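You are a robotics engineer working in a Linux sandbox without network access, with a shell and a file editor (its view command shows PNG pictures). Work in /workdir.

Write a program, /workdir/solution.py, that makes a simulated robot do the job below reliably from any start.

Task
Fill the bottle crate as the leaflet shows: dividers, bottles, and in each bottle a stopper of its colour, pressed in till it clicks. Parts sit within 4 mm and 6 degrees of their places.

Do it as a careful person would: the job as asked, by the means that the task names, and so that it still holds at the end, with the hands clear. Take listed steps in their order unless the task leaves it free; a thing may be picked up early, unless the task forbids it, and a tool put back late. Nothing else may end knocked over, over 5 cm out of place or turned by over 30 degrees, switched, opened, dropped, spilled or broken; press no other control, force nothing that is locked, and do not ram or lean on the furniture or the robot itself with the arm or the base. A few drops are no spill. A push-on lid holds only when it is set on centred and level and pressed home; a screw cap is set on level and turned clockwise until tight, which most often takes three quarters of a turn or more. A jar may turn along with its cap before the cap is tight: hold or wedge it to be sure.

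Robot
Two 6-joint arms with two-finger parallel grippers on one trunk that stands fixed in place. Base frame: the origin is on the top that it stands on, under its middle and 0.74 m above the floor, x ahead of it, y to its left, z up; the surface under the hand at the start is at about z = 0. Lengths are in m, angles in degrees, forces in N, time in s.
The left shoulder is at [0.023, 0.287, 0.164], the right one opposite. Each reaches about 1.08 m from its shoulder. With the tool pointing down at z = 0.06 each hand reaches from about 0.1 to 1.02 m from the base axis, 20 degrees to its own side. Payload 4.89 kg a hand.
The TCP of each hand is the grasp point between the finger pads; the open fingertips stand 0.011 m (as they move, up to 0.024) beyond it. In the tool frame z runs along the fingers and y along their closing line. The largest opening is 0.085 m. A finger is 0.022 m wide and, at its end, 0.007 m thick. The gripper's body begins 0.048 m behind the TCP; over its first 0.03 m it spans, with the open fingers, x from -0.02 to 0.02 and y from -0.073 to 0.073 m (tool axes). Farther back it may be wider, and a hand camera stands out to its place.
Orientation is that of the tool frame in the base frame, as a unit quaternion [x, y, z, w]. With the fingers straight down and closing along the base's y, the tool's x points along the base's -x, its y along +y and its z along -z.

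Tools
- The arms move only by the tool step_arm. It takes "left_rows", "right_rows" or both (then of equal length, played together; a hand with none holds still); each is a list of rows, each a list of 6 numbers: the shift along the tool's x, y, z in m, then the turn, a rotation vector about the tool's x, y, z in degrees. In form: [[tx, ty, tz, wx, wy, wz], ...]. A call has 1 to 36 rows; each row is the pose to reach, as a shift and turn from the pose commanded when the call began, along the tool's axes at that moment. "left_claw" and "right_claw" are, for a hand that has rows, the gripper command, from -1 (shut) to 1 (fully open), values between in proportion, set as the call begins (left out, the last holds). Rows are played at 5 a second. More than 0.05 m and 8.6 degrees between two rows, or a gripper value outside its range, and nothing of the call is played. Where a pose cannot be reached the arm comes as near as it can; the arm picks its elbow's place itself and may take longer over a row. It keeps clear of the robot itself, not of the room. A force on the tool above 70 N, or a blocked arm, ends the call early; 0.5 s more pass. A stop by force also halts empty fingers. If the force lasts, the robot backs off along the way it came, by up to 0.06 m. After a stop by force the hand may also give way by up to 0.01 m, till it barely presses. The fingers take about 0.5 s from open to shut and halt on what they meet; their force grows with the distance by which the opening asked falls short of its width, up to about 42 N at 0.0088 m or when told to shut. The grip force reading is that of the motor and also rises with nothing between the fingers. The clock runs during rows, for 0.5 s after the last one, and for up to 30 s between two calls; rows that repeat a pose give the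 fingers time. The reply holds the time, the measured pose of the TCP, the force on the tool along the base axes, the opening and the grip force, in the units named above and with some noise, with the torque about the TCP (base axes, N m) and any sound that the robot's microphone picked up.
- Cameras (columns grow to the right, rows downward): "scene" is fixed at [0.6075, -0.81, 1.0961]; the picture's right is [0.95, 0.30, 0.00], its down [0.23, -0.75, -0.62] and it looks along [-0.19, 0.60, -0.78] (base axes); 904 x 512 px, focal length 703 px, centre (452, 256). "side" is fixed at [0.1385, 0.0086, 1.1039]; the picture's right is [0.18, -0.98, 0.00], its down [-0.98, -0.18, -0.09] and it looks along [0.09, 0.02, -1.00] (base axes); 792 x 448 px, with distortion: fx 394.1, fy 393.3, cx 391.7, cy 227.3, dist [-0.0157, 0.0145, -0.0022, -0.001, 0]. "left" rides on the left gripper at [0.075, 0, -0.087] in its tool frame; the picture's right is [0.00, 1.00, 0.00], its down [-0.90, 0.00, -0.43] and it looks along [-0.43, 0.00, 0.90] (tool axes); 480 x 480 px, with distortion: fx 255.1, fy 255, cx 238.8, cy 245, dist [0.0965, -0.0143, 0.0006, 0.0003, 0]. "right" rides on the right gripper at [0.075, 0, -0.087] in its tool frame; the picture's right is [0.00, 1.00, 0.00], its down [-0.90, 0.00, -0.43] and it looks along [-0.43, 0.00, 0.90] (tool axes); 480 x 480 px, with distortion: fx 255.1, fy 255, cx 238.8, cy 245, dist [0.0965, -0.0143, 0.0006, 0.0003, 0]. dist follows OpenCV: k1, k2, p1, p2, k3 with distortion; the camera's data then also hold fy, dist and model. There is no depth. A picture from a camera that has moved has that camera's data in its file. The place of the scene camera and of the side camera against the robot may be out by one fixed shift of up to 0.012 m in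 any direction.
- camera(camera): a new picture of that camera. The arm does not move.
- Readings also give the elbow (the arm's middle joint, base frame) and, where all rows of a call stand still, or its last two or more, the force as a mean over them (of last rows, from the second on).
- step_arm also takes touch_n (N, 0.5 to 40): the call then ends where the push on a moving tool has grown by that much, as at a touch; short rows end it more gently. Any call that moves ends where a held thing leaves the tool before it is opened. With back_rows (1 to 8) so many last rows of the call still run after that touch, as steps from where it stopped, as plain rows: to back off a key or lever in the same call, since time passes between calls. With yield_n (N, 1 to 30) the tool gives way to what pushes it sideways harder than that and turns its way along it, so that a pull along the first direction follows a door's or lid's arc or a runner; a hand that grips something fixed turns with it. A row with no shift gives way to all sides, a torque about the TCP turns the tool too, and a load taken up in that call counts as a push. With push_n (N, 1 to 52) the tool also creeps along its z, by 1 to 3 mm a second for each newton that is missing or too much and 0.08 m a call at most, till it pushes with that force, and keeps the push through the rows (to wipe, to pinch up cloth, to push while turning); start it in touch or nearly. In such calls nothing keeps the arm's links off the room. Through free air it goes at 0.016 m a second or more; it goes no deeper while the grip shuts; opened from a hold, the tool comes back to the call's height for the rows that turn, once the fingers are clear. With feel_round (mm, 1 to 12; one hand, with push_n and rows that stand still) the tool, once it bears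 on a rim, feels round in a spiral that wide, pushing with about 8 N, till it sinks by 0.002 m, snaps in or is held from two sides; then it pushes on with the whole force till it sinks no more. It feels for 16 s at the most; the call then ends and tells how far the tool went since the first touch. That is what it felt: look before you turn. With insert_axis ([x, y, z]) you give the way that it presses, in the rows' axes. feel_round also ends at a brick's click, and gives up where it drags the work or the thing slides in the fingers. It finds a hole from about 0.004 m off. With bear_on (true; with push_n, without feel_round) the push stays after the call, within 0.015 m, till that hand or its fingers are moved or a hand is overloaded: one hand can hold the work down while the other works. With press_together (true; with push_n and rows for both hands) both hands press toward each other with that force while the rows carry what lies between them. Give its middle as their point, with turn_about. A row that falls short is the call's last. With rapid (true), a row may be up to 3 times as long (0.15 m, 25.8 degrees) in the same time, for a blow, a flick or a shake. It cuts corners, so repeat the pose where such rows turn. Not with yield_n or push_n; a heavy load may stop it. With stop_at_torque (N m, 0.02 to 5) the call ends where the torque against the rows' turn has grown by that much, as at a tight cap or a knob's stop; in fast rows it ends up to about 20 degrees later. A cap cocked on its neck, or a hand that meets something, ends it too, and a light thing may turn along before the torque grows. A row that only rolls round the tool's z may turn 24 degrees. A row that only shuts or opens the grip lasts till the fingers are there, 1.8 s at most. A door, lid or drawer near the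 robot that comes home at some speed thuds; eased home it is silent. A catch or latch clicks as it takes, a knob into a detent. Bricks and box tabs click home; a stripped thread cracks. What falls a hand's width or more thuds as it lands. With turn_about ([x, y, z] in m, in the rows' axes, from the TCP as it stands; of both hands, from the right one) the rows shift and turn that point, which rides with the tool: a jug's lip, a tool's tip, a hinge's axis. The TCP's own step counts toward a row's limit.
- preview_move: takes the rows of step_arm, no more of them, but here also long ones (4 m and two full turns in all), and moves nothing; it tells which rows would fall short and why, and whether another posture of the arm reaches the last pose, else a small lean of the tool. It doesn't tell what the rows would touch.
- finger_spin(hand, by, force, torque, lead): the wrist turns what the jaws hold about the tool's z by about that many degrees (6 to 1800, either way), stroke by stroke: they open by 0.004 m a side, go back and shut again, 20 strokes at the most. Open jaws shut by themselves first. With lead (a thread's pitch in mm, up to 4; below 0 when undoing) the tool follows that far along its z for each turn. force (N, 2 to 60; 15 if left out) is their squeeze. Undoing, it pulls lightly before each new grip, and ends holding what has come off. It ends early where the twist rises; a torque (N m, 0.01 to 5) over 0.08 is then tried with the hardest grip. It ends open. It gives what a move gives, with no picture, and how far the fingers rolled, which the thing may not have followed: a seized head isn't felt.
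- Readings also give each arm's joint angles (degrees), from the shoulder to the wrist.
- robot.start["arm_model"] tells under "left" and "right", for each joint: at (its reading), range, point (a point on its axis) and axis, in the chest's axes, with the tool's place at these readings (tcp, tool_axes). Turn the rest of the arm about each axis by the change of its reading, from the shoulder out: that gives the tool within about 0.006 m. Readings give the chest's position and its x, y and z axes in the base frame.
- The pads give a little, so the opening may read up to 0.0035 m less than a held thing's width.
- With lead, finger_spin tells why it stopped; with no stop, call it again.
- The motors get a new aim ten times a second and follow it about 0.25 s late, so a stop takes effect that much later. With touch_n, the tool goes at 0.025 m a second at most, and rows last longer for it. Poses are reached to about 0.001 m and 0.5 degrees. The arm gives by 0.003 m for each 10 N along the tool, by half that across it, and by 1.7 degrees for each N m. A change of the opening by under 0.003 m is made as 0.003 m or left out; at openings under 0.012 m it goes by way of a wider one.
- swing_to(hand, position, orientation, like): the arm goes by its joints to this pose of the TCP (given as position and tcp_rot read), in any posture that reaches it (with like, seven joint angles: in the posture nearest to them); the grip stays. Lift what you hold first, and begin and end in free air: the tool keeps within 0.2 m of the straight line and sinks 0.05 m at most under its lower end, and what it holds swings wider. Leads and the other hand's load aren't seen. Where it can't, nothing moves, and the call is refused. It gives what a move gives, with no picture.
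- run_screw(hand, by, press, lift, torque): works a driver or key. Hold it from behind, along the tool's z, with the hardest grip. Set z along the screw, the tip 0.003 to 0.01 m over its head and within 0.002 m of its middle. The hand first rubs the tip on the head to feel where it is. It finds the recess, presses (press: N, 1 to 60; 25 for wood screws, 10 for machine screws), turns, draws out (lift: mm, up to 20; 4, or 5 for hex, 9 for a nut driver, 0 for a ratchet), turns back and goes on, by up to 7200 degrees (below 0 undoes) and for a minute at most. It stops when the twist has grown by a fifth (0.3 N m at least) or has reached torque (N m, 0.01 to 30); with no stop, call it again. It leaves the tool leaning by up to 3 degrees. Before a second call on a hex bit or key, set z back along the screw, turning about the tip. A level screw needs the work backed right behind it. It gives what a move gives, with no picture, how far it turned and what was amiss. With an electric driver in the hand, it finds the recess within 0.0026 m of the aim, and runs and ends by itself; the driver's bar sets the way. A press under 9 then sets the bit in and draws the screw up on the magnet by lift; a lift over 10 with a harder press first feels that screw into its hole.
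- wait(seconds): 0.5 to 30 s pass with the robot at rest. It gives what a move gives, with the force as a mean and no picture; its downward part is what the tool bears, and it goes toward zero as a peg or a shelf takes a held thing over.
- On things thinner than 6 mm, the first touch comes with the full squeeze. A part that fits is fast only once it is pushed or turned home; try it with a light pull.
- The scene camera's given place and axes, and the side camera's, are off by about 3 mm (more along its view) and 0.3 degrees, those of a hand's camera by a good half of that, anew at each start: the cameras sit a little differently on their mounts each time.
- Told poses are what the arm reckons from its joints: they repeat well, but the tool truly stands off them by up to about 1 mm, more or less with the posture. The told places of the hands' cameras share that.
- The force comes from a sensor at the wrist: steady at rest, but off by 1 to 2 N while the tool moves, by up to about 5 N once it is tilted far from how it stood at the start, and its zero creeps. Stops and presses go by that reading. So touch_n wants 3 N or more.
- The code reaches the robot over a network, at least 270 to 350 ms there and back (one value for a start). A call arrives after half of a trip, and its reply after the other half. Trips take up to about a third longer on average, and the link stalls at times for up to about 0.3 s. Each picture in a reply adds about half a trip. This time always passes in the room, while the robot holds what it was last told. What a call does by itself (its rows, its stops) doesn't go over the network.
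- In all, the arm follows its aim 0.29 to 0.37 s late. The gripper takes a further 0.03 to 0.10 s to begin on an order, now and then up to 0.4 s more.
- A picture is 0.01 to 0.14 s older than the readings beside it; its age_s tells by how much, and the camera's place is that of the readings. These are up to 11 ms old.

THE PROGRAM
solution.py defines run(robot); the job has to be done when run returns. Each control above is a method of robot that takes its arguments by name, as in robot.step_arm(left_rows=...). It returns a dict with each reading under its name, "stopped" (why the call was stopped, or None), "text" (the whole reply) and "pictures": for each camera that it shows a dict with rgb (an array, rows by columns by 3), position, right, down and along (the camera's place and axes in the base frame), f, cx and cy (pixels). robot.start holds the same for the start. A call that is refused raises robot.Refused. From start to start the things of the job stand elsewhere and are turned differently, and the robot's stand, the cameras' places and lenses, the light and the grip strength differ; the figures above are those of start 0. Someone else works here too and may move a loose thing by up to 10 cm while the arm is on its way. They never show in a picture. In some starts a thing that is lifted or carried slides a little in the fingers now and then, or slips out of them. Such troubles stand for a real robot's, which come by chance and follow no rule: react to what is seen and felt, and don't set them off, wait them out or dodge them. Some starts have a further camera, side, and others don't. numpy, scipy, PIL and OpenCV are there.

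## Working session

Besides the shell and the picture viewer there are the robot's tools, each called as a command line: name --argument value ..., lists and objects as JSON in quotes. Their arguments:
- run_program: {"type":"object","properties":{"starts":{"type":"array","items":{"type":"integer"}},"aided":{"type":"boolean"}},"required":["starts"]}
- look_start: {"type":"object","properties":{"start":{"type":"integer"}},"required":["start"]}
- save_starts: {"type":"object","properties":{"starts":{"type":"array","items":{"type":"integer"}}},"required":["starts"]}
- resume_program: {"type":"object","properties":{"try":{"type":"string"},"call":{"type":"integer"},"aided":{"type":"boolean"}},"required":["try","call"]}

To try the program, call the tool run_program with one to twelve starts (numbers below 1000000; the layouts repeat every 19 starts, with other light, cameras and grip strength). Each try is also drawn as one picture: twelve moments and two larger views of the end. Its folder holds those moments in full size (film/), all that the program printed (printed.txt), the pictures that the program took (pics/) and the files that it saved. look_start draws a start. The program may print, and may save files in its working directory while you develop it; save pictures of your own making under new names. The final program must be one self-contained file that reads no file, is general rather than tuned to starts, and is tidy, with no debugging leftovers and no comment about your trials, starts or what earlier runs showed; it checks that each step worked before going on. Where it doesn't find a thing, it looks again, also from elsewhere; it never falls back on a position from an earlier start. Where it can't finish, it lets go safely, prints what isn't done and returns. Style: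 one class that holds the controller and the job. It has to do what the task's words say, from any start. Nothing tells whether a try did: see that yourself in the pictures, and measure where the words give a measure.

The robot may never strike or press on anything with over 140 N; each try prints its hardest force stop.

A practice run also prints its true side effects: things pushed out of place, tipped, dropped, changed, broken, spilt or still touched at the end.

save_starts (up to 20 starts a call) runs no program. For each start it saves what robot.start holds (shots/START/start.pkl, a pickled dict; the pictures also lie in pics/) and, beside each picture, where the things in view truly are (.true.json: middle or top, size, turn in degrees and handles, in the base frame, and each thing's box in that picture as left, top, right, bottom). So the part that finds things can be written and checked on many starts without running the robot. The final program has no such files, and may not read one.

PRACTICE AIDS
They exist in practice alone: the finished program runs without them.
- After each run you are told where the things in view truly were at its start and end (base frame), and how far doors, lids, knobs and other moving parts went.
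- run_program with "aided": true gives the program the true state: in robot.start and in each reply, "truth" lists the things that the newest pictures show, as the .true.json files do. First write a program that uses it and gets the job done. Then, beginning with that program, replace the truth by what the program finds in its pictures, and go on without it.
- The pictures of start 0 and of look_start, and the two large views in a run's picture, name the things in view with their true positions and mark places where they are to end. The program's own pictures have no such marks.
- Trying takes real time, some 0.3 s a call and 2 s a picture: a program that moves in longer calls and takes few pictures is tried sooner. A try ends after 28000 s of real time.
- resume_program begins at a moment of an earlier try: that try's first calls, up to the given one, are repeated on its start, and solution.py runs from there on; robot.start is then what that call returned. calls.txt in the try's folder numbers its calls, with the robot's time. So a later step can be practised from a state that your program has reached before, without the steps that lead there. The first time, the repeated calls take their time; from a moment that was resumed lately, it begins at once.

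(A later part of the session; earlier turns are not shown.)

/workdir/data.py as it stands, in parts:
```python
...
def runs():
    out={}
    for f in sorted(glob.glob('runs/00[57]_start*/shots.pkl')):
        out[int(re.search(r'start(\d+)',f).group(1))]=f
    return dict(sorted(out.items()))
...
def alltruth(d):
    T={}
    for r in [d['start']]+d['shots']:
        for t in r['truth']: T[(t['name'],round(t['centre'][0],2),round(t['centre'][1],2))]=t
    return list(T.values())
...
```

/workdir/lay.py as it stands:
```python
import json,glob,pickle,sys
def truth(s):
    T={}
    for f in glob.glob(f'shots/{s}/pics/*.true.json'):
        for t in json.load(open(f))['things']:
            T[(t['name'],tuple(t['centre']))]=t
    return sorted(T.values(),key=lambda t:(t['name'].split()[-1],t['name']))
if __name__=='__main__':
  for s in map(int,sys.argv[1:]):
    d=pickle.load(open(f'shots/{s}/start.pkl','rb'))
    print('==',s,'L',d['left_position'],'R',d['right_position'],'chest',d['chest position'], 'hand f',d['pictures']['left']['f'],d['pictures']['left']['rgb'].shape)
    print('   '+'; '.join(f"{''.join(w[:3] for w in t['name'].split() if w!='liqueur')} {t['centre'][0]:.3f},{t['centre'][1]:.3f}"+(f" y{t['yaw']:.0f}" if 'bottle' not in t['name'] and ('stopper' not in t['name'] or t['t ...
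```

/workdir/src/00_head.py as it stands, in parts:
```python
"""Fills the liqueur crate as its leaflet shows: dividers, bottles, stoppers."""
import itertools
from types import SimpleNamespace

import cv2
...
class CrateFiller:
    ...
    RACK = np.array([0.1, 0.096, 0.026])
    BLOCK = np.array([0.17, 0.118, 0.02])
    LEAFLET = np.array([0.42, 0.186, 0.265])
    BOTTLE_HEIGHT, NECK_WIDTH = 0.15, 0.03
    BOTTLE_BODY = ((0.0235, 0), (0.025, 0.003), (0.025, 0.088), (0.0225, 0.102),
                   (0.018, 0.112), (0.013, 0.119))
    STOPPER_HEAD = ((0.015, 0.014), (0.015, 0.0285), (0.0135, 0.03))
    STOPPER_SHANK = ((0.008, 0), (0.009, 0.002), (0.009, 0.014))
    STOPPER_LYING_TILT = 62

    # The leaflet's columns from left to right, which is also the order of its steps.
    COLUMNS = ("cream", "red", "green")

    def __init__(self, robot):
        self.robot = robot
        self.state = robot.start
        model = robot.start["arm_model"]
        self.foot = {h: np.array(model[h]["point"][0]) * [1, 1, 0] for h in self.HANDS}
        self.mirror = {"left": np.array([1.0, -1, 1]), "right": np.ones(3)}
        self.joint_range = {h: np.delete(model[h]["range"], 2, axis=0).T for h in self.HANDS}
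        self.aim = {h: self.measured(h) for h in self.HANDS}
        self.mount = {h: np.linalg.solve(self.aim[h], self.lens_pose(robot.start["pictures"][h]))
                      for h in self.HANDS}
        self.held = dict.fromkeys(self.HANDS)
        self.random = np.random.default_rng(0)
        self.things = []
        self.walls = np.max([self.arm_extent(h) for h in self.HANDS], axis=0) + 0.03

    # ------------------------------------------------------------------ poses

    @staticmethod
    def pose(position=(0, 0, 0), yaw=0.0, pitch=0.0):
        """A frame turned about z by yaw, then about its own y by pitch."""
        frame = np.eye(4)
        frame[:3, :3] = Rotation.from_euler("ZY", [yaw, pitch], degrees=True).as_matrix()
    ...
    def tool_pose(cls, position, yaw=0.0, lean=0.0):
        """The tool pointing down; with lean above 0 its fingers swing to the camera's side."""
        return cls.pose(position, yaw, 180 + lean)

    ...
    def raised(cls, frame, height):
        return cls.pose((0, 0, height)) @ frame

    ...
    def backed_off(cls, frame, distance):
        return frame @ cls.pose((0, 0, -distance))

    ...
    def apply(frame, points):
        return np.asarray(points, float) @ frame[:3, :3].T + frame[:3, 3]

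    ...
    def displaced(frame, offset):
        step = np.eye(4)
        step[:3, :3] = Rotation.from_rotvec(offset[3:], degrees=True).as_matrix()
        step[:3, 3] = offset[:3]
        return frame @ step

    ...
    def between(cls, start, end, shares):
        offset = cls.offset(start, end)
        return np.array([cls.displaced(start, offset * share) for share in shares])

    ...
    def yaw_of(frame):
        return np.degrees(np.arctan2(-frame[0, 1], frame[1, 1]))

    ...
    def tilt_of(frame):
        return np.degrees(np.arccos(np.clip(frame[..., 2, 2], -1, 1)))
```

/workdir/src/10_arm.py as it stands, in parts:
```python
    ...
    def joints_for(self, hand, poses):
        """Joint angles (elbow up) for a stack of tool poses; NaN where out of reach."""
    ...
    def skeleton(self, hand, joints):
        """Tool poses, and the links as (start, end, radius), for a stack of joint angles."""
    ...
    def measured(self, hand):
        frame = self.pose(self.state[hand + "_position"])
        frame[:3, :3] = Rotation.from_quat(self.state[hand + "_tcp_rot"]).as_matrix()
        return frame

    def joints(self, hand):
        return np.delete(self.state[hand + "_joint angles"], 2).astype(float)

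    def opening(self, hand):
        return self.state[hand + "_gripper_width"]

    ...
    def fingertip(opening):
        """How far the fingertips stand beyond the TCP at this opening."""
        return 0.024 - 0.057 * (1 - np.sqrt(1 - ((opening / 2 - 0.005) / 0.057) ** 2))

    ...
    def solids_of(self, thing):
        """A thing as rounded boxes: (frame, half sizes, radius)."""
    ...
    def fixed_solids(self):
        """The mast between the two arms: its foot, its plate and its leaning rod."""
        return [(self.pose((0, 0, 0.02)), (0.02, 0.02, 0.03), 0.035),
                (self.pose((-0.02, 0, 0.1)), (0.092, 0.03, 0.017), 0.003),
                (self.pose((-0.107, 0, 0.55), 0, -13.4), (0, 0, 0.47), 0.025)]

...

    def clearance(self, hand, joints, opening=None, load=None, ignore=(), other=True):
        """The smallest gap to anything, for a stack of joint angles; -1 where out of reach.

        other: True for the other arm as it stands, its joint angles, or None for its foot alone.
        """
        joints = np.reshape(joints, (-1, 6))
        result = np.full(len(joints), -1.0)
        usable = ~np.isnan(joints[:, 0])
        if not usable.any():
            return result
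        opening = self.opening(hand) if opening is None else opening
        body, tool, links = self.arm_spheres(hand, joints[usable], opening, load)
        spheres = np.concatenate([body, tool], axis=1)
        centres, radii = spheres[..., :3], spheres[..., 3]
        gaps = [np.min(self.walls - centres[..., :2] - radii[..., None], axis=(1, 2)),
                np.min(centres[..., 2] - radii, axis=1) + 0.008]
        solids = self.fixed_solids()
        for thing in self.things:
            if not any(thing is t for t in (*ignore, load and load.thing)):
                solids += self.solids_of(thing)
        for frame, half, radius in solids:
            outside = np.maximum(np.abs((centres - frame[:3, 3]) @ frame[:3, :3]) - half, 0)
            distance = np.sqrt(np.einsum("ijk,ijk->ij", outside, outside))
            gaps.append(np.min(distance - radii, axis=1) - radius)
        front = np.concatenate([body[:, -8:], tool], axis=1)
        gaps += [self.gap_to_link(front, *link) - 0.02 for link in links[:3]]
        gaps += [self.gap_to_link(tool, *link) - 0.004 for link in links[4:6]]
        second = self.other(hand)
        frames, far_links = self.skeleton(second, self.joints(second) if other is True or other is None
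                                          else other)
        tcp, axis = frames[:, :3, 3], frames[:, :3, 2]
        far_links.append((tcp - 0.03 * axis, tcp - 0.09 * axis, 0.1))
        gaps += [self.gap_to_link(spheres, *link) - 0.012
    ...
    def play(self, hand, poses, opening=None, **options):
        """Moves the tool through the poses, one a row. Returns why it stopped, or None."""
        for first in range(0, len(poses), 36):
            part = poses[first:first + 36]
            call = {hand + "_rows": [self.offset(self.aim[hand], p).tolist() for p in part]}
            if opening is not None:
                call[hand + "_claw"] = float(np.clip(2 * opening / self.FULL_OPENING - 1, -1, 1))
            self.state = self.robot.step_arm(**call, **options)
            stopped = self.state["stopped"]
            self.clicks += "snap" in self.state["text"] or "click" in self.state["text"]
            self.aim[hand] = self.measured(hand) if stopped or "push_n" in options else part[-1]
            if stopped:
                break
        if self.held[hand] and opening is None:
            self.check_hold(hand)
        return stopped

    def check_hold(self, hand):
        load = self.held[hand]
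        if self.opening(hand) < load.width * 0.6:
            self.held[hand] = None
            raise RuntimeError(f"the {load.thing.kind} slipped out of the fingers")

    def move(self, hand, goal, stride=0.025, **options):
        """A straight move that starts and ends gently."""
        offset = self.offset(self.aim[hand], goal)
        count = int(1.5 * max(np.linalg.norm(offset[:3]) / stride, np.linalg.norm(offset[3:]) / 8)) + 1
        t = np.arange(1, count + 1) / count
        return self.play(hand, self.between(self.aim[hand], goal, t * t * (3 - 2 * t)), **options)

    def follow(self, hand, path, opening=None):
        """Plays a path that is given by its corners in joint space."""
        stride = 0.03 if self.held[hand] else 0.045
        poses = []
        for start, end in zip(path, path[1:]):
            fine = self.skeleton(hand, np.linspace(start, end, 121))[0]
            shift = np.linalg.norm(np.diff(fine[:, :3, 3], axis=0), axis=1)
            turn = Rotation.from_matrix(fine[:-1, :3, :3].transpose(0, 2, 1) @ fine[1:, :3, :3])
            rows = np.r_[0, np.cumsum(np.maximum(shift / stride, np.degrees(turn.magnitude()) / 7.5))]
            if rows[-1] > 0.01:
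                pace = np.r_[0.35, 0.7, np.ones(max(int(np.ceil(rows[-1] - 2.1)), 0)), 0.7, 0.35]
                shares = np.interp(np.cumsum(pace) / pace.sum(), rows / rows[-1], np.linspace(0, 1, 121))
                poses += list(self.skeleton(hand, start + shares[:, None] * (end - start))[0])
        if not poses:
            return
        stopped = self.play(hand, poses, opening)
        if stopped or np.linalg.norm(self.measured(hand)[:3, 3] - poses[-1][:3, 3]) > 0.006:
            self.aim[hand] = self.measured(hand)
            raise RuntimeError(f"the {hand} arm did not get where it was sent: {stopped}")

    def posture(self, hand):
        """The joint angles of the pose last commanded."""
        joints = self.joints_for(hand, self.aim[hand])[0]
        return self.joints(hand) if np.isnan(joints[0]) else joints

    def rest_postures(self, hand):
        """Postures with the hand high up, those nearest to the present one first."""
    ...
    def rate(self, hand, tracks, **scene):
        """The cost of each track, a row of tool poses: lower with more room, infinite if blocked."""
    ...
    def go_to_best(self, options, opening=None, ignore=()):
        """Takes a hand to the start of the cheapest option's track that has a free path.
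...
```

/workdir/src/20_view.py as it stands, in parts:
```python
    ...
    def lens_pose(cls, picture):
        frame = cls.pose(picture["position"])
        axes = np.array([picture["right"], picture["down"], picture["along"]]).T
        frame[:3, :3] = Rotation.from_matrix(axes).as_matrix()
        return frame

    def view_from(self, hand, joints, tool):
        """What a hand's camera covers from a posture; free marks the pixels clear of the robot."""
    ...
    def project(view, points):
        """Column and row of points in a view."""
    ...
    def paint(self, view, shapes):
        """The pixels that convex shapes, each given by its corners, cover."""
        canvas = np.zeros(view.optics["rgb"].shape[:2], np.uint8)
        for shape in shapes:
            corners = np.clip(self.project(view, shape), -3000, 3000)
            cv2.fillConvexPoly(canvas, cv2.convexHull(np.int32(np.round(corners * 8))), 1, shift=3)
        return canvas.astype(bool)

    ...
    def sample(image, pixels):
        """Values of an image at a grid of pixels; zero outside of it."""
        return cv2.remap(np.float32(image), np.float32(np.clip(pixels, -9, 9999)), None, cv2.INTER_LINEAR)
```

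```bash
cd /workdir && python3 - <<'EOF'
s=open('src/10_arm.py').read()
old=s[s.index("        solids = self.fixed_solids()\n        for thing in self.things:"):s.index("        front = np.concatenate([body[:, -8:], tool], axis=1)")]
s=s.replace(old,"        gaps.append(np.min(self.room_at(centres, (*ignore, load and load.thing)) - radii, axis=1))\n")
s=s.replace('''    def clearance(self, hand, joints''','''    def room_at(self, points, ignore=()):
        """The distance from each point to the nearest thing."""
        solids = self.fixed_solids()
        for thing in self.things:
            if thing not in ignore:
                solids += self.solids_of(thing)
        room = np.full(points.shape[:-1], np.inf)
        for frame, half, radius in solids:
            outside = np.maximum(np.abs((points - frame[:3, 3]) @ frame[:3, :3]) - half, 0)
            room = np.minimum(room, np.sqrt(np.einsum("...k,...k->...", outside, outside)) - radius)
        return room

    def clearance(self, hand, joints''')
s=s.replace('''            self.clicks += "snap" in self.state["text"] or "click" in self.state["text"]
            self.aim[hand] = self.measured(hand) if stopped or "push_n" in options else part[-1]
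''','''            self.clicks += bool(re.search(r"heard:.*(snap|click)", self.state["text"]))
            strayed = np.linalg.norm(self.offset(part[-1], self.measured(hand))[:3]) > 0.0025
            self.aim[hand] = self.measured(hand) if stopped or strayed else part[-1]
''')
s=s.replace('''            self.aim[hand] = self.measured(hand)
            raise RuntimeError(f"the {hand} arm did not get''','''            raise RuntimeError(f"the {hand} arm did not get''')
s=s.replace('''    def follow(self, hand, path''','''    def feel(self, hand, goal, stride, touch):
        """A straight move that ends at a touch. Returns the way that is left."""
        count = int(np.linalg.norm(self.offset(self.aim[hand], goal)[:3]) / stride) + 1
        shares = np.arange(1, count + 1) / count
        self.play(hand, self.between(self.aim[hand], goal, shares), touch_n=touch)
        return np.linalg.norm(self.offset(self.aim[hand], goal)[:3])

    def set_fingers(self, hand, opening):
        self.play(hand, [self.aim[hand]] * 3, opening)

    def follow(self, hand, path''')
s=s.replace('''            self.held[hand] = None
            raise RuntimeError(f"the {load.thing.kind} slipped''','''            self.held[hand] = None
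            load.thing.pose = self.aim[hand] @ load.grip
            self.forget(load.thing)
            raise RuntimeError(f"the {load.thing.kind} slipped''')
open('src/10_arm.py','w').write(s)

s=open('src/00_head.py').read()
s=s.replace("import itertools\n","import itertools\nimport re\n")
s=s.replace('''        self.things = []
''','''        self.things = []
        self.serial = itertools.count()
        self.clicks = 0
        self.last_pose = None
        self.failed_poses = []
        self.cells = np.stack(np.meshgrid(np.arange(0, 0.85, 0.02), np.arange(-0.8, 0.9, 0.02), [0.02],
                                          indexing="ij"), axis=-1)[:, :, 0]
        self.unseen = np.ones(self.cells.shape[:2])
''')
open('src/00_head.py','w').write(s)
EOF
cat > src/40_survey.py <<'EOF'

    # ------------------------------------------------------------------ looking round

    def add(self, kind, colour, pose):
        thing = SimpleNamespace(serial=next(self.serial), kind=kind, colour=colour, pose=pose, clicked=False)
        self.things.append(thing)
        return thing

    def forget(self, thing):
        """Drops a thing from the map; the table round its last place wants a new look."""
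        self.things.remove(thing)
        distance = np.linalg.norm(self.cells[..., :2] - thing.pose[:2, 3], axis=-1)
        self.unseen = np.maximum(self.unseen, 4 * np.exp(-(distance / 0.15) ** 2))

    def known(self, kind, colour=None):
        return [t for t in self.things if t.kind == kind and colour in (None, t.colour)]

    def coverage(self, view):
        """How well a view shows each cell of the table, from 0 to 1."""
        tall = [self.hull_of(t) for t in self.things if t.kind in ("bottle", "crate", "leaflet")]
        shown = self.sample(view.free & ~self.paint(view, tall), self.project(view, self.cells))
        sideways = np.linalg.norm(self.cells[..., :2] - view.lens[:2, 3], axis=-1)
        return shown * np.clip((0.55 - sideways) / 0.25, 0, 1)

    def look(self, hand):
        """Takes a picture and brings the map up to date with it."""
        picture = self.robot.camera(camera=hand)["pictures"][hand]
        tool = self.lens_pose(picture) @ np.linalg.inv(self.told_mount[hand])
        view = self.view_from(hand, self.joints(hand), tool)
        view.rgb = picture["rgb"]
        if self.held[hand]:
            self.held[hand].thing.pose = tool @ self.held[hand].grip
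        self.study(view)
        self.unseen *= 1 - 0.8 * self.coverage(view)
        return view

    def viewpoints(self):
        """Poses high over the table, each with the cells that it would show."""
        options = []
        for hand in self.HANDS:
            if self.held[hand]:
                continue
            poses = np.array([self.tool_pose((x, y, 0.37), yaw, 20) for x in (0.2, 0.33, 0.46, 0.59)
                              for y in np.arange(-0.6, 0.7, 0.15) for yaw in (-70, 0, 70)])
            costs = self.rate(hand, poses[:, None])
            for pose, cost in zip(poses[np.isfinite(costs)], costs[np.isfinite(costs)]):
                shows = self.coverage(self.view_from(hand, self.joints_for(hand, pose)[0], pose))
                options.append(SimpleNamespace(hand=hand, track=pose[None], effort=cost, shows=shows))
        return options

    def explore(self, found, rest=np.inf):
        """Looks where least has been seen, until found() holds and no view adds more than rest (m^2)."""
        options = []
        for count in range(16):
            if count % 4 == 0:
                options = self.viewpoints()
            wanted = self.unseen * (self.room_at(self.cells) > 0)
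            wanted *= np.where(np.all(self.cells[..., :2] < self.walls, axis=-1), 1, 0.3)
            for option in options:
                option.cost = -np.sum(wanted * option.shows) * 0.02 ** 2 / (1 + 0.3 * option.effort)
            if found() and -min((o.cost for o in options), default=0) < rest:
                break
            taken = self.go_to_best(options, self.FULL_OPENING)
            if taken is None:
                break
            self.unseen *= 1 - 0.5 * taken.shows
            self.look(taken.hand)
        return found()

    def need(self, kind, colour=None, fits=lambda thing: True):
        """The known things of a kind; the table is searched if there is none."""
        def matches():
            return [t for t in self.known(kind, colour) if fits(t)]

        if not matches():
            self.unseen = np.maximum(self.unseen, 0.5)
            if not self.explore(matches):
                raise RuntimeError(f"no {colour + ' ' if colour else ''}{kind} can be seen")
        return matches()

    def survey(self):
        """Each hand first looks round its arm's own foot, without swinging the shoulder."""
        for hand in self.HANDS:
            pan, roll = self.posture(hand)[[0, 5]]
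            postures = [(pan, lift, 80 - lift, 60, 90, turn) for lift in (-12, -20) for turn in (0, roll)]
            self.go_to_best([SimpleNamespace(hand=hand, track=pose[None], cost=rank)
                             for rank, pose in enumerate(self.skeleton(hand, postures)[0])])
            self.look(hand)
        parts = [(kind, colour) for kind in ("bottle", "stopper") for colour in self.COLUMNS]
        self.explore(lambda: self.known("crate") and all(
            len(self.known(*part)) >= 2 for part in [("divider", None)] + parts), rest=0.025)
EOF
cat > src/50_job.py <<'EOF'

    # ------------------------------------------------------------------ handling parts

    def handling(self, kind):
        """How a kind of part is handled.

        holds: tool poses in the part's frame, with their leans. turns: the part's symmetries.
        hover: the distance from which the hand looks before it grasps. lift: the first way up.
        entry: how deep the part goes into its seat.
        """
        width, points, behind_tip, leans, turn, hover, lift, entry = {
            "divider": (0.006, [(-0.025, 0, 0.048), (0.025, 0, 0.048)], 0.006, (0, -15, 15), 180, 0.07, 0.03, 0.062),
            "bottle": (0.03, [(0, 0, 0.145)], 0.02, (0, -15, 15, -30, 30), 15, 0.065, 0.02, 0.064),
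            "stopper": (0.03, [(0, 0, 0.022)], 0.006, range(-165, 181, 15), 15, 0.055, 0.025, 0.014)}[kind]
        holds = [(self.backed_off(self.tool_pose(point, 0, lean), self.fingertip(width) - behind_tip), lean)
                 for point in points for lean in leans]
        turns = np.array([self.pose(yaw=yaw) for yaw in range(0, 360, turn)])
        return SimpleNamespace(width=width, opening=width + 0.016, holds=holds, turns=turns,
                               hover=hover, lift=lift, entry=entry)

    def workable(self, poses):
        """Which tool poses point down steeply enough and close along a level line."""
        return (self.tilt_of(poses) > 129) & (np.abs(poses[..., 2, 1]) < 0.12)

    def placings(self, hand, load, targets):
        """The ways to bring a load down on one of the targets, as options."""
        how = self.handling(load.thing.kind)
        options = []
        for target in targets:
            poses = target.pose @ how.turns @ np.linalg.inv(load.grip)
            usable = self.workable(poses)
            if not usable.any():
                continue
            heights = np.linspace(target.hover, 0, 4)
            tracks = np.array([[self.raised(pose, height) for height in heights] for pose in poses[usable]])
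            costs = self.rate(hand, tracks, opening=how.opening, load=load, ignore=target.around)
            options += [SimpleNamespace(hand=hand, track=track, cost=cost + target.cost, target=target, turn=turn)
                        for track, cost, turn in zip(tracks, costs, how.turns[usable])]
        return options

    def grasps(self, part, targets, most_lean=180):
        """The ways to take a part that also let it be brought to one of the targets, as options."""
        how = self.handling(part.kind)
        options = []
        for hand, (hold, lean) in itertools.product(self.HANDS, how.holds):
            relative = how.turns @ hold
            relative = relative[self.workable(part.pose @ relative)]
            if abs(lean) > most_lean or not len(relative):
                continue
            tracks = np.array([self.grasp_track(pose, how) for pose in part.pose @ relative])
            costs = self.rate(hand, tracks, opening=how.opening, ignore=[part])
            if np.isinf(costs).all():
                continue
            load = SimpleNamespace(thing=part, grip=np.linalg.inv(hold))
            costs += min((o.cost for o in self.placings(hand, load, targets)), default=np.inf)
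            options += [SimpleNamespace(hand=hand, track=track, cost=cost, part=part, relative=pose)
                        for track, cost, pose in zip(tracks, costs, relative) if np.isfinite(cost)]
        return options

    def grasp_track(self, grasp, how):
        return np.array([self.backed_off(grasp, how.hover), self.backed_off(grasp, how.hover / 2),
                         self.raised(grasp, how.lift), grasp])

    def pick(self, options):
        """Goes to the best grasp, looks at the part, takes it and lifts it. Returns the hand."""
        how = self.handling(options[0].part.kind)
        option = self.go_to_best(options, how.opening, [o.part for o in options])
        if option is None:
            raise RuntimeError(f"no arm has a free way to the {options[0].part.kind}")
        hand, part = option.hand, option.part
        if not self.measure(part, self.look(hand)):
            raise RuntimeError(f"the {part.kind} is no longer where it was seen")
        track = self.grasp_track(part.pose @ option.relative, how)
        gaps = self.clearance(hand, self.joints_for(hand, track), how.opening, ignore=[part])
        shift = self.offset(option.track[-1], track[-1])
        if np.linalg.norm(shift[:3]) > 0.012 or np.linalg.norm(shift[3:]) > 15 or gaps.min() < 0.002:
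            return None
        self.move(hand, self.backed_off(track[-1], how.hover * 0.7))
        if self.feel(hand, track[-1], 0.005, 5) > 0.002:
            raise RuntimeError(f"the fingers met something on their way to the {part.kind}")
        self.set_fingers(hand, 0)
        if abs(self.opening(hand) - how.width) > 0.0035:
            raise RuntimeError(f"the fingers did not close on the {part.kind}")
        self.held[hand] = SimpleNamespace(thing=part, width=self.opening(hand),
                                          grip=np.linalg.solve(self.aim[hand], part.pose))
        self.move(hand, self.raised(self.aim[hand], how.lift), stride=0.015)
        return hand

    def release(self, hand):
        """Lets go, draws back and looks at the part."""
        load, self.held[hand] = self.held[hand], None
        how = self.handling(load.thing.kind)
        load.thing.pose = self.aim[hand] @ load.grip
        self.set_fingers(hand, how.opening)
        self.move(hand, self.backed_off(self.aim[hand], how.hover))
        return self.measure(load.thing, self.look(hand))

    def spots_near(self, part, tilt=0):
        """Free places on the table for a part, as targets."""
        room = self.room_at(self.cells, [part])
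        from_feet = np.min([np.linalg.norm(self.cells - foot, axis=-1) for foot in self.foot.values()], axis=0)
        worth = (np.minimum(room, 0.12) + np.minimum(from_feet, 0.35) / 2 - self.unseen / 5
                 - 0.2 * np.linalg.norm((self.cells - part.pose[:3, 3])[..., :2], axis=-1))
        worth[(room < 0.05) | np.any(self.cells[..., :2] > self.walls - 0.15, axis=-1)] = -np.inf
        targets = []
        for rank in range(3):
            cell = self.cells[np.unravel_index(np.argmax(worth), worth.shape)]
            worth[np.linalg.norm(self.cells - cell, axis=-1) < 0.08] = -np.inf
            for yaw in range(0, 360, 45) if tilt else [0]:
                pose = self.pose((*cell[:2], 0.015 if tilt else 0), yaw, tilt)
                targets.append(SimpleNamespace(pose=pose, hover=0.04, around=[], cost=0.2 * rank))
        return targets

    def put_down(self, hand, targets):
        load = self.held[hand]
        option = self.go_to_best(self.placings(hand, load, targets))
        if option is None:
            raise RuntimeError(f"there is no way to put the {load.thing.kind} down")
        self.measure_load(hand, self.look(hand))
        goal = option.target.pose @ option.turn @ np.linalg.inv(load.grip)
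        self.move(hand, self.raised(goal, 0.02))
        self.feel(hand, self.raised(goal, -0.004), 0.002, 4)
        self.release(hand)

    # ------------------------------------------------------------------ the job

    def seats(self):
        """The leaflet's steps. The crate's x runs from left to right, as the robot sees it."""
        pitch, floor = self.CELL_PITCH, self.CRATE_FLOOR
        seats = [SimpleNamespace(kind="divider", colour=None, pose=self.pose((x, 0, floor), 90))
                 for x in (-pitch / 2, pitch / 2)]
        for kind, height in (("bottle", floor), ("stopper", floor + self.STOPPER_SEAT)):
            seats += [SimpleNamespace(kind=kind, colour=colour, pose=self.pose((column * pitch, y, height)))
                      for column, colour in enumerate(self.COLUMNS, -1) for y in (pitch / 2, -pitch / 2)]
        return seats

    def crate(self):
        return self.need("crate")[0]

    def in_crate(self, thing):
        local = np.linalg.solve(self.crate().pose, thing.pose)[:2, 3]
        return np.all(np.abs(local) < self.CRATE[:2] / 2)

    def occupant(self, seat, kind=None):
        """The part that sits in a seat, or the one of another kind in the same cell."""
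        place = self.crate().pose @ seat.pose
        for thing in self.known(kind or seat.kind, seat.colour):
            offset = self.offset(place, thing.pose)
            if np.linalg.norm(offset[:2]) < 0.012 and (kind or abs(offset[2]) < 0.008):
                return thing
        return None

    def target_for(self, seat):
        """Where a seat is now; base is the thing that takes the part."""
        crate = self.crate()
        entry = self.handling(seat.kind).entry
        if seat.kind == "stopper":
            bottle = self.occupant(seat, "bottle")
            if bottle is None:
                raise RuntimeError("the stopper's bottle is not in its cell")
            return SimpleNamespace(pose=bottle.pose @ self.pose((0, 0, self.STOPPER_SEAT)), base=bottle,
                                   hover=entry + 0.05, around=[bottle], cost=0)
        dividers = [t for t in self.known("divider") if self.in_crate(t)]
        return SimpleNamespace(pose=crate.pose @ seat.pose, base=crate, hover=entry + 0.03,
                               around=[crate, *dividers], cost=0)

    def fetch(self, seat):
        """Picks up a part for a seat; a stopper that cannot go straight in is first stood up."""
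        parts = self.need(seat.kind, seat.colour, lambda thing: not self.in_crate(thing))
        target = self.target_for(seat)
        options = [option for part in parts for option in self.grasps(part, [target], most_lean=30)]
        if options:
            return self.pick(options)
        for part, tilt in itertools.product(parts if seat.kind == "stopper" else [], (0, 90)):
            spots = self.spots_near(part, tilt)
            options = self.grasps(part, spots)
            if options:
                hand = self.pick(options)
                return hand and self.put_down(hand, spots)
        raise RuntimeError(f"no {seat.kind} can be reached")

    def insert(self, hand, seat):
        """Brings the held part over its seat, lines it up by sight and lowers it in by touch."""
        load, target = self.held[hand], self.target_for(seat)
        option = self.go_to_best(self.placings(hand, load, [target]), ignore=target.around)
        if option is None:
            raise RuntimeError(f"no free way to the {seat.kind}'s seat")
        view = self.look(hand)
        if not self.measure(target.base, view):
            raise RuntimeError(f"the {target.base.kind} is no longer where it was seen")
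        self.measure_load(hand, view)
        goal = self.target_for(seat).pose @ option.turn @ np.linalg.inv(load.grip)
        if np.linalg.norm(self.offset(option.track[-1], goal)[:3]) > 0.008:
            return
        entry, clicks = self.handling(seat.kind).entry, self.clicks
        self.move(hand, self.raised(goal, entry + 0.007), stride=0.015)
        short = 0
        for height, stride in ((entry - 0.006, 0.001), (0.005, 0.004), (-0.003, 0.001)):
            short = height + self.feel(hand, self.raised(goal, height), stride, 4)
            if short > height + 0.001:
                break
        if short > 0.006:
            raise RuntimeError(f"the {seat.kind} stopped {short * 1000:.0f} mm above its seat")
        load.thing.clicked = self.clicks > clicks
        self.release(hand)

    def press_home(self, stopper):
        """Presses a stopper with the shut fingertips, harder and harder until it clicks."""
        above = stopper.pose[:3, 3] + (0, 0, 0.03 + self.fingertip(0))
        tracks = np.array([[self.raised(self.tool_pose(above, yaw), height) for height in (0.02, 0)]
                           for yaw in range(0, 360, 15)])
        options = [SimpleNamespace(hand=hand, track=track, cost=cost) for hand in self.HANDS
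                   for track, cost in zip(tracks, self.rate(hand, tracks, opening=0.02, ignore=[stopper]))]
        option = self.go_to_best(options, 0, [stopper])
        if option is None:
            raise RuntimeError("no free way to press the stopper")
        hand, clicks = option.hand, self.clicks
        self.feel(hand, self.raised(option.track[-1], -0.008), 0.003, 4)
        for force in (12, 22, 32, 42, 52):
            if self.clicks == clicks:
                self.play(hand, [self.aim[hand]] * 8, push_n=force)
        self.move(hand, self.raised(option.track[-1], 0.04))
        stopper.clicked = self.clicks > clicks
        if not stopper.clicked:
            raise RuntimeError("the stopper did not click")

    def back_away(self):
        """After trouble: empty fingers open, and a hand that is down among things rises."""
        if self.last_pose is None:
            return
        hand, start = self.last_pose
        self.failed_poses.append(self.last_pose)
        self.last_pose = None
        if not self.held[hand] and self.opening(hand) < 0.045:
            self.set_fingers(hand, self.opening(hand) + 0.014)
        if np.linalg.norm(self.offset(self.aim[hand], start)[:3]) < 0.12:
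            self.move(hand, self.raised(self.aim[hand], max(start[2, 3] - self.aim[hand][2, 3], 0)))

    def complete(self, seat):
        """Works on one step until it is done. Returns whether it is."""
        self.failed_poses = []
        for _ in range(16):
            try:
                holder = next((hand for hand in self.HANDS if self.held[hand]), None)
                part = None if holder else self.occupant(seat)
                if holder:
                    self.insert(holder, seat)
                elif part is None:
                    self.fetch(seat)
                elif seat.kind == "stopper" and not part.clicked:
                    self.press_home(part)
                else:
                    return True
            except (RuntimeError, self.robot.Refused) as trouble:
                print(f"Trying again: {trouble}.")
                self.back_away()
        return False

    def run(self):
        self.survey()
        for seat in self.seats():
            if not self.complete(seat):
                print(f"Not done: {seat.colour} {seat.kind}.")
                break
        for hand in self.HANDS:
            postures = self.rest_postures(hand)[:6]
            self.go_to_best([SimpleNamespace(hand=hand, track=pose[None], cost=rank)
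                             for rank, pose in enumerate(self.skeleton(hand, postures)[0])])
EOF
cat > src/30_find.py <<'EOF'

    # ------------------------------------------------------------------ shapes

    def hull_of(self, thing):
        """Corners of a convex shape that holds a thing."""
        if thing.kind in ("bottle", "stopper"):
            rings = {"bottle": self.BOTTLE_BODY + ((0.015, self.BOTTLE_HEIGHT),),
                     "stopper": self.STOPPER_SHANK + self.STOPPER_HEAD}[thing.kind]
            turns = np.linspace(0, 2 * np.pi, 16, endpoint=False)
            corners = [(r * np.cos(t), r * np.sin(t), z) for r, z in rings for t in turns]
        else:
            size = getattr(self, thing.kind.upper())
            corners = [size * (x, y, z) for x in (-0.5, 0.5) for y in (-0.5, 0.5) for z in (0, 1)
                       if not (thing.kind == "leaflet" and y < 0 and z)]
        return self.apply(thing.pose, corners)
EOF
python3 - <<'EOF'
s=open('/workdir/src/00_head.py').read()
s=s.replace("    STOPPER_LYING_TILT = 62\n","    STOPPER_LYING_TILT, STOPPER_SEAT = 62, 0.136\n")
s=s.replace('''        self.mount = {h: np.linalg.solve(self.aim[h], self.lens_pose(robot.start["pictures"][h]))
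                      for h in self.HANDS}
''','''        self.told_mount = {h: np.linalg.solve(self.aim[h], self.lens_pose(robot.start["pictures"][h]))
                           for h in self.HANDS}
        self.mount = dict(self.told_mount)
''')
open('/workdir/src/00_head.py','w').write(s)
EOF
cat > src/dev_common.py <<'EOF'

import pickle, time, traceback, builtins
LOG=open("log.txt","w")
def print(*a): LOG.write(" ".join(map(str,a))+"\n"); LOG.flush()
def r3(v,n=3): return np.round(np.array(v,float),n).tolist()
class Spy:
    """logs calls, keeps pictures"""
    def __init__(s,robot):
        s.r=robot; s.start=robot.start; s.Refused=robot.Refused; s.shots=[]; s.truth=robot.start.get('truth'); s.c=None; s.n=0; s.state=robot.start
    def step_arm(s,**k):
        r=s.r.step_arm(**k); s.n+=1; s.state=r
        h='left' if 'left_rows' in k else 'right'
        extra=[l for l in r['text'].split('\n') if not re.match(r'(t:|left|right|chest|truth)',l)]
        o={a:b for a,b in k.items() if 'rows' not in a}
        tgt=s.c.displaced(s.c.aim[h],np.array(k[h+'_rows'][-1])); m=s.c.pose(r[h+'_position']); m[:3,:3]=Rotation.from_quat(r[h+'_tcp_rot']).as_matrix()
        print(f"    #{s.n} t{r['t']} {h[0]} n{len(k[h+'_rows'])}",{a:round(b,2) for a,b in o.items()},r[h+'_position'],'e',r3(s.c.offset(tgt,m)*[1e3,1e3,1e3,1,1,1],1),'F',r[h+'_wrist_force'],'w',r[h+'_gripper_width'],' | '.join(extra)[:300])
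        return r
    def camera(s,camera):
        r=s.r.camera(camera=camera); s.n+=1; s.truth=r.get('truth'); c=s.c
        p=dict(r['pictures'][camera]); 
        if p['rgb'] is not None: p['rgb']=cv2.imencode('.png',p['rgb'])[1]
        L=c.held[camera]
        s.shots.append(dict(n=s.n,hand=camera,pic=p,truth=s.truth,tag=getattr(c,'tag',''),caller=[f.name for f in traceback.extract_stack()[-4:-1]],
            state={k:v for k,v in c.state.items() if k not in('pictures','truth','arm_model','text')},
            things=[(t.kind,t.colour,t.pose.copy(),t.serial) for t in c.things],held=L and (L.thing.serial,L.grip.copy()),mount=c.mount[camera].copy()))
        print(f"    #{s.n} picture {len(s.shots)-1} {camera}")
        return r
    def __getattr__(s,k): return getattr(s.r,k)
class Logged:
    def complete(s,seat):
        s.tag=f"{seat.kind} {seat.colour} {r3(seat.pose[:2,3])}"; print('STEP',s.tag,'cpu %.0f'%time.process_time()); return super().complete(seat)
    def pick(s,options): print('  pick'); return super().pick(options)
    def insert(s,*a): print('  insert'); return super().insert(*a)
    def put_down(s,*a): print('  put_down'); return super().put_down(*a)
    def press_home(s,*a): print('  press'); return super().press_home(*a)
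def drive(robot,cls):
    spy=Spy(robot); c=cls(spy); spy.c=c
    try: c.run(); print('END t',c.state['t'],'cpu %.0f'%time.process_time())
    except Exception: print('CRASH',traceback.format_exc())
    if not getattr(robot,'fake',0): pickle.dump(dict(shots=spy.shots,start=dict(robot.start)),open('shots.pkl','wb'))
    return c
EOF
cat > src/dev_truth_only.py <<'EOF'
LYING={(0.28,-0.41):-83,(0.43,-0.25):-10,(0.26,-0.18):90}
class Truth(Logged,CrateFiller):
    def parse(s,t):
        w=t['name'].split(); kind=w[-1]; colour=w[0] if kind in('bottle','stopper') else None
        P=s.pose(t['centre'],t['yaw'])
        if kind=='stopper' and t['tilt']>30:
            P=s.pose(t['centre'],t.get('dir',LYING.get(tuple(np.round(t['centre'][:2],2)),t['yaw'])),t['tilt'])
        if kind in('crate','leaflet') and t['yaw']>0: P=s.pose(t['centre'],t['yaw']-180)
        return kind,colour,P@s.pose((0,0,-t['size'][2]/2))
    def study(s,view):
        view.seen=[]; s.view=view
        for t in s.robot.truth:
            kind,colour,P=s.parse(t)
            if kind=='crate': s.walls=np.maximum(s.walls,[0.79,P[1,3]+0.66])
            c=[x for x in s.known(kind,colour) if x not in view.seen]
            d=[np.linalg.norm(x.pose[:3,3]-P[:3,3]) for x in c]
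            full=len(s.known(kind,colour))>=(2 if kind in('bottle','stopper','divider') else 1)
            if c and (min(d)<0.03 or full):
                x=c[int(np.argmin(d))]
                if kind in('bottle','stopper','divider') and t['tilt']<30:
                    k=(s.yaw_of(x.pose)-t['yaw'])
                    P=P@s.pose(yaw=k if kind!='divider' else 180*round(k/180))
                if kind=='stopper' and t['tilt']>150: P=s.pose(P[:3,3],s.yaw_of(x.pose),180)
                held=any(l and l.thing is x for l in s.held.values())
                if min(d)>0.003 or (held and t['tilt']>2): print('  MOVED' if not held else '  SLID',t['name'],r3(x.pose[:3,3],4),'->',r3(P[:3,3]),'tilt',t['tilt'],'yaw',t['yaw'])
                if held: view.load=P,t
                else: x.pose=P
            else: x=s.add(kind,colour,P); print('  new',t['name'],t['centre'],t['tilt'])
            view.seen.append(x)
    def measure(s,thing,view):
        print('  measure',thing.kind,r3(thing.pose[:3,3]),thing in view.seen); return True
    def measure_load(s,hand,view):
        L=s.held[hand]
        if hasattr(view,'load'):
            P,t=view.load; mid=np.array([0,0,t['size'][2]/2]); d=np.array(t['centre'])-s.apply(view.tool@L.grip,mid)
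            print('  load offset',r3(d*1e3,1),'tilt',t['tilt'])
            if np.linalg.norm(d)>0.0015: L.grip=np.linalg.inv(view.tool)@s.pose(d)@view.tool@L.grip
def run(robot): return drive(robot,Truth)
EOF
cat src/dev_common.py src/dev_truth_only.py > src/dev_truth.py; ./mk truth
cat > fake.py <<'EOF'
"""kinematic stand-in for planner tests: python3 fake.py starts...  (>=100: random layouts)"""
import sys,pickle,os,numpy as np,copy,time
from types import SimpleNamespace as NS
from scipy.spatial.transform import Rotation as R
sys.path.insert(0,'/workdir')
import lay,data
class Refused(Exception): pass
SIZE=dict(crate=[.204,.142,.07],block=[.17,.118,.02],rack=[.1,.096,.026],leaflet=[.42,.193,.265],bottle=[.05,.05,.15],stopper=[.03,.03,.03],divider=[.127,.006,.064])
def layout(s):
    if os.path.exists(f'/workdir/layouts/{s}.pkl'): return pickle.load(open(f'/workdir/layouts/{s}.pkl','rb'))
    return data.alltruth(data.load(s)) if s in data.runs() else None
class Fake:
    fake=1; Refused=Refused
    def __init__(s,S,start,truth):
        s.start=start; s.k=S.Truth(NS(start=start)); s.state={k:v for k,v in start.items() if k not in('pictures','truth')}
        s.cmd={h:s.k.measured(h) for h in s.k.HANDS}; s.T=[]; s.held={}; s.t=0; s.mingap=1
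        for t in truth:
            kind,col,P=s.k.parse(t); x=s.k.add(kind,col,P); x.name=t['name']; x.size=t['size']
        s.k.walls=np.array([.81,s.k.known('crate')[0].pose[1,3]+.68])
    def step_arm(s,**k):
        h='left' if 'left_rows' in k else 'right'; rows=np.array(k[h+'_rows']); c=s.k
        P=np.array([s.cmd[h]]+[c.displaced(s.cmd[h],r) for r in rows])
        for a,b in zip(P,P[1:]):
            o=c.offset(a,b)
            if np.linalg.norm(o[:3])>.05 or np.linalg.norm(o[3:])>8.6: raise Refused('row too long')
        q=c.joints_for(h,P); text=''
        if np.isnan(q).any(): raise Exception('unreachable row')
        if np.abs(np.diff(q,axis=0)).max()>40: print('JUMP',h,np.round(q))
        s.cmd[h]=P[-1]; s.t+=len(rows)*.2+1
        st=s.state=dict(s.state); c.state=st
        if h+'_claw' in k:
            w=(k[h+'_claw']+1)/2*.085; s.held.pop(h,None)
            if w<.003:
                for x in c.things:
                    pt={'bottle':.145,'stopper':.022,'divider':.048}.get(x.kind)
                    if pt is None: continue
                    l=np.linalg.solve(P[-1],x.pose@[0,0,pt,1])
                    if abs(l[0])<(.04 if x.kind=='divider' else .012) and abs(l[1])<.008 and -.01<l[2]<.03 and st[h+'_gripper_width']>x.size[1]*.5+.012 and 'n' not in k and len(rows)==3:
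                        s.held[h]=(x,np.linalg.solve(P[-1],x.pose)); w=.006 if x.kind=='divider' else .03
            st[h+'_gripper_width']=w
        if h in s.held: s.held[h][0].pose=P[-1]@s.held[h][1]
        if len(rows)>3 and 'touch_n' not in k and 'push_n' not in k and np.linalg.norm(rows[-1][:3])>.1:
            g=c.clearance(h,q[1:],load=h in s.held and NS(thing=s.held[h][0],grip=s.held[h][1]) or None).min()
            if g<s.mingap: s.mingap=g
        if k.get('push_n',0)>20: text='heard: snap'
        st.update({h+'_position':np.round(P[-1][:3,3],4).tolist(),h+'_tcp_rot':R.from_matrix(P[-1][:3,:3]).as_quat().tolist(),h+'_joint angles':np.insert(q[-1],2,0).tolist(),'stopped':None,'text':text,'t':round(s.t,1)})
        return st
    def camera(s,camera):
        c=s.k; h=camera; v=c.view_from(h,c.joints(h),s.cmd[h]); T=[]; s.t+=.6
        for x in c.things:
            if x.kind in('bottle','stopper','divider') and not any(x is y[0] for y in s.held.values()) and x.pose[2,3]<.002 and c.tilt_of(x.pose)<10: x.pose[2,3]=0
            m=c.apply(x.pose,[0,0,x.size[2]/2]); pts=np.r_[[m],c.hull_of(x)[:8] if x.kind in('leaflet','crate') else [m]]
            if c.sample(v.free,c.project(v,pts)[None]).max()>.5:
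                tilt=int(round(c.tilt_of(x.pose))); T.append(dict(name=x.name,centre=m.tolist(),size=x.size,yaw=float(c.yaw_of(x.pose)),tilt=tilt,dir=np.degrees(np.arctan2(x.pose[1,2],x.pose[0,2]))))
        return dict(pictures={h:dict(position=v.lens[:3,3],right=v.lens[:3,0],down=v.lens[:3,1],along=v.lens[:3,2],rgb=None)},truth=T)
def complete_truth(s):
    T=layout(s) or lay.truth(s); names=[t['name'] for t in T]
    if 'bottle crate' not in names:
        cy={6:-.06,10:-.06,11:-.01,12:-.01,15:-.06,16:-.01}[s]; T.append(dict(name='bottle crate',centre=[.31 if s==6 else .36,cy,.035],size=SIZE['crate'],yaw=-90,tilt=0))
    return T
if __name__=='__main__':
    import solution as S
    for s in map(int,sys.argv[1:]):
        start=pickle.load(open(f'/workdir/shots/{s%19}/start.pkl','rb')); t0=time.process_time()
        S.LOG=open(f'/workdir/v/fake{s}.txt','w'); f=Fake(S,start,complete_truth(s)); c=S.run(f); L=open(f'/workdir/v/fake{s}.txt').read().split('\n')
        first=[i for i,l in enumerate(L) if l.startswith('STEP')]
        print(s,'t',c.state['t'],'cpu %.0f'%(time.process_time()-t0),'survey pics',sum('picture' in l for l in L[:first[0] if first else None]),'mingap %.3f'%f.mingap,'put_down',sum('put_down' in l for l in L),sorted({l for l in L if l.startswith(('Trying','Not done','CRASH'))}),flush=True)
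EOF
timeout 500 python3 fake.py 1 0; tail -20 v/fake1.txt | cut -c1-200
```

```text
1 t 561.8 cpu 9 survey pics 7 mingap 0.005 put_down 0 []
0 t 563.4 cpu 11 survey pics 7 mingap 0.013 put_down 0 []
    #243 t533.8 r n18 {} [0.329, 0.028, 0.2441] e [-0.0, -0.0, 0.0, -0.0, 0.0, 0.0] F [0.0, 0.0, 0.0] w 0.03 
    #244 picture 47 right
  measure bottle [0.329, 0.028, 0.005] True
  load offset [0.0, 0.0, -0.0] tilt 0
    #245 t536.4 r n5 {} [0.329, 0.028, 0.2011] e [-0.0, -0.0, 0.0, -0.0, 0.0, 0.0] F [0.0, 0.0, 0.0] w 0.03 
    #246 t540.0 r n13 {'touch_n': 4} [0.329, 0.028, 0.1881] e [-0.0, -0.0, 0.0, -0.0, 0.0, 0.0] F [0.0, 0.0, 0.0] w 0.03 
    #247 t541.2 r n1 {'touch_n': 4} [0.329, 0.028, 0.1851] e [-0.0, -0.0, 0.0, -0.0, 0.0, 0.0] F [0.0, 0.0, 0.0] w 0.03 
    #248 t544.0 r n9 {'touch_n': 4} [0.329, 0.028, 0.1771] e [-0.0, -0.0, 0.0, -0.0, 0.0, 0.0] F [0.0, 0.0, 0.0] w 0.03 
    #249 t545.6 r n3 {'right_claw': 0.08} [0.329, 0.028, 0.1771] e [-0.0, -0.0, 0.0, -0.0, 0.0, 0.0] F [0.0, 0.0, 0.0] w 0.046 
    #250 t547.4 r n4 {} [0.329, 0.028, 0.2321] e [-0.0, -0.0, 0.0, -0.0, 0.0, 0.0] F [0.0, 0.0, 0.0] w 0.046 
    #251 picture 48 right
  measure stopper [0.329, 0.028, 0.138] True
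  press
    #252 t549.8 r n4 {'right_claw': -1.0} [0.329, 0.028, 0.2118] e [-0.0, -0.0, -0.0, -0.0, 0.0, 0.0] F [0.0, 0.0, 0.0] w 0.0 
    #253 t552.8 r n10 {'touch_n': 4} [0.329, 0.028, 0.1838] e [-0.0, 0.0, -0.0, -0.0, 0.0, 0.0] F [0.0, 0.0, 0.0] w 0.0 
    #254 t555.4 r n8 {'push_n': 12} [0.329, 0.028, 0.1838] e [-0.0, 0.0, -0.0, -0.0, 0.0, 0.0] F [0.0, 0.0, 0.0] w 0.0 
    #255 t558.0 r n8 {'push_n': 22} [0.329, 0.028, 0.1838] e [-0.0, 0.0, -0.0, -0.0, 0.0, 0.0] F [0.0, 0.0, 0.0] w 0.0 heard: snap
    #256 t559.6 r n3 {} [0.329, 0.028, 0.2318] e [-0.0, 0.0, -0.0, -0.0, 0.0, 0.0] F [0.0, 0.0, 0.0] w 0.0 
    #257 t561.8 r n6 {} [0.3121, 0.0216, 0.3812] e [0.0, -0.0, -0.0, -0.0, 0.0, 0.0] F [0.0, 0.0, 0.0] w 0.0 
END t 561.8 cpu 9
```

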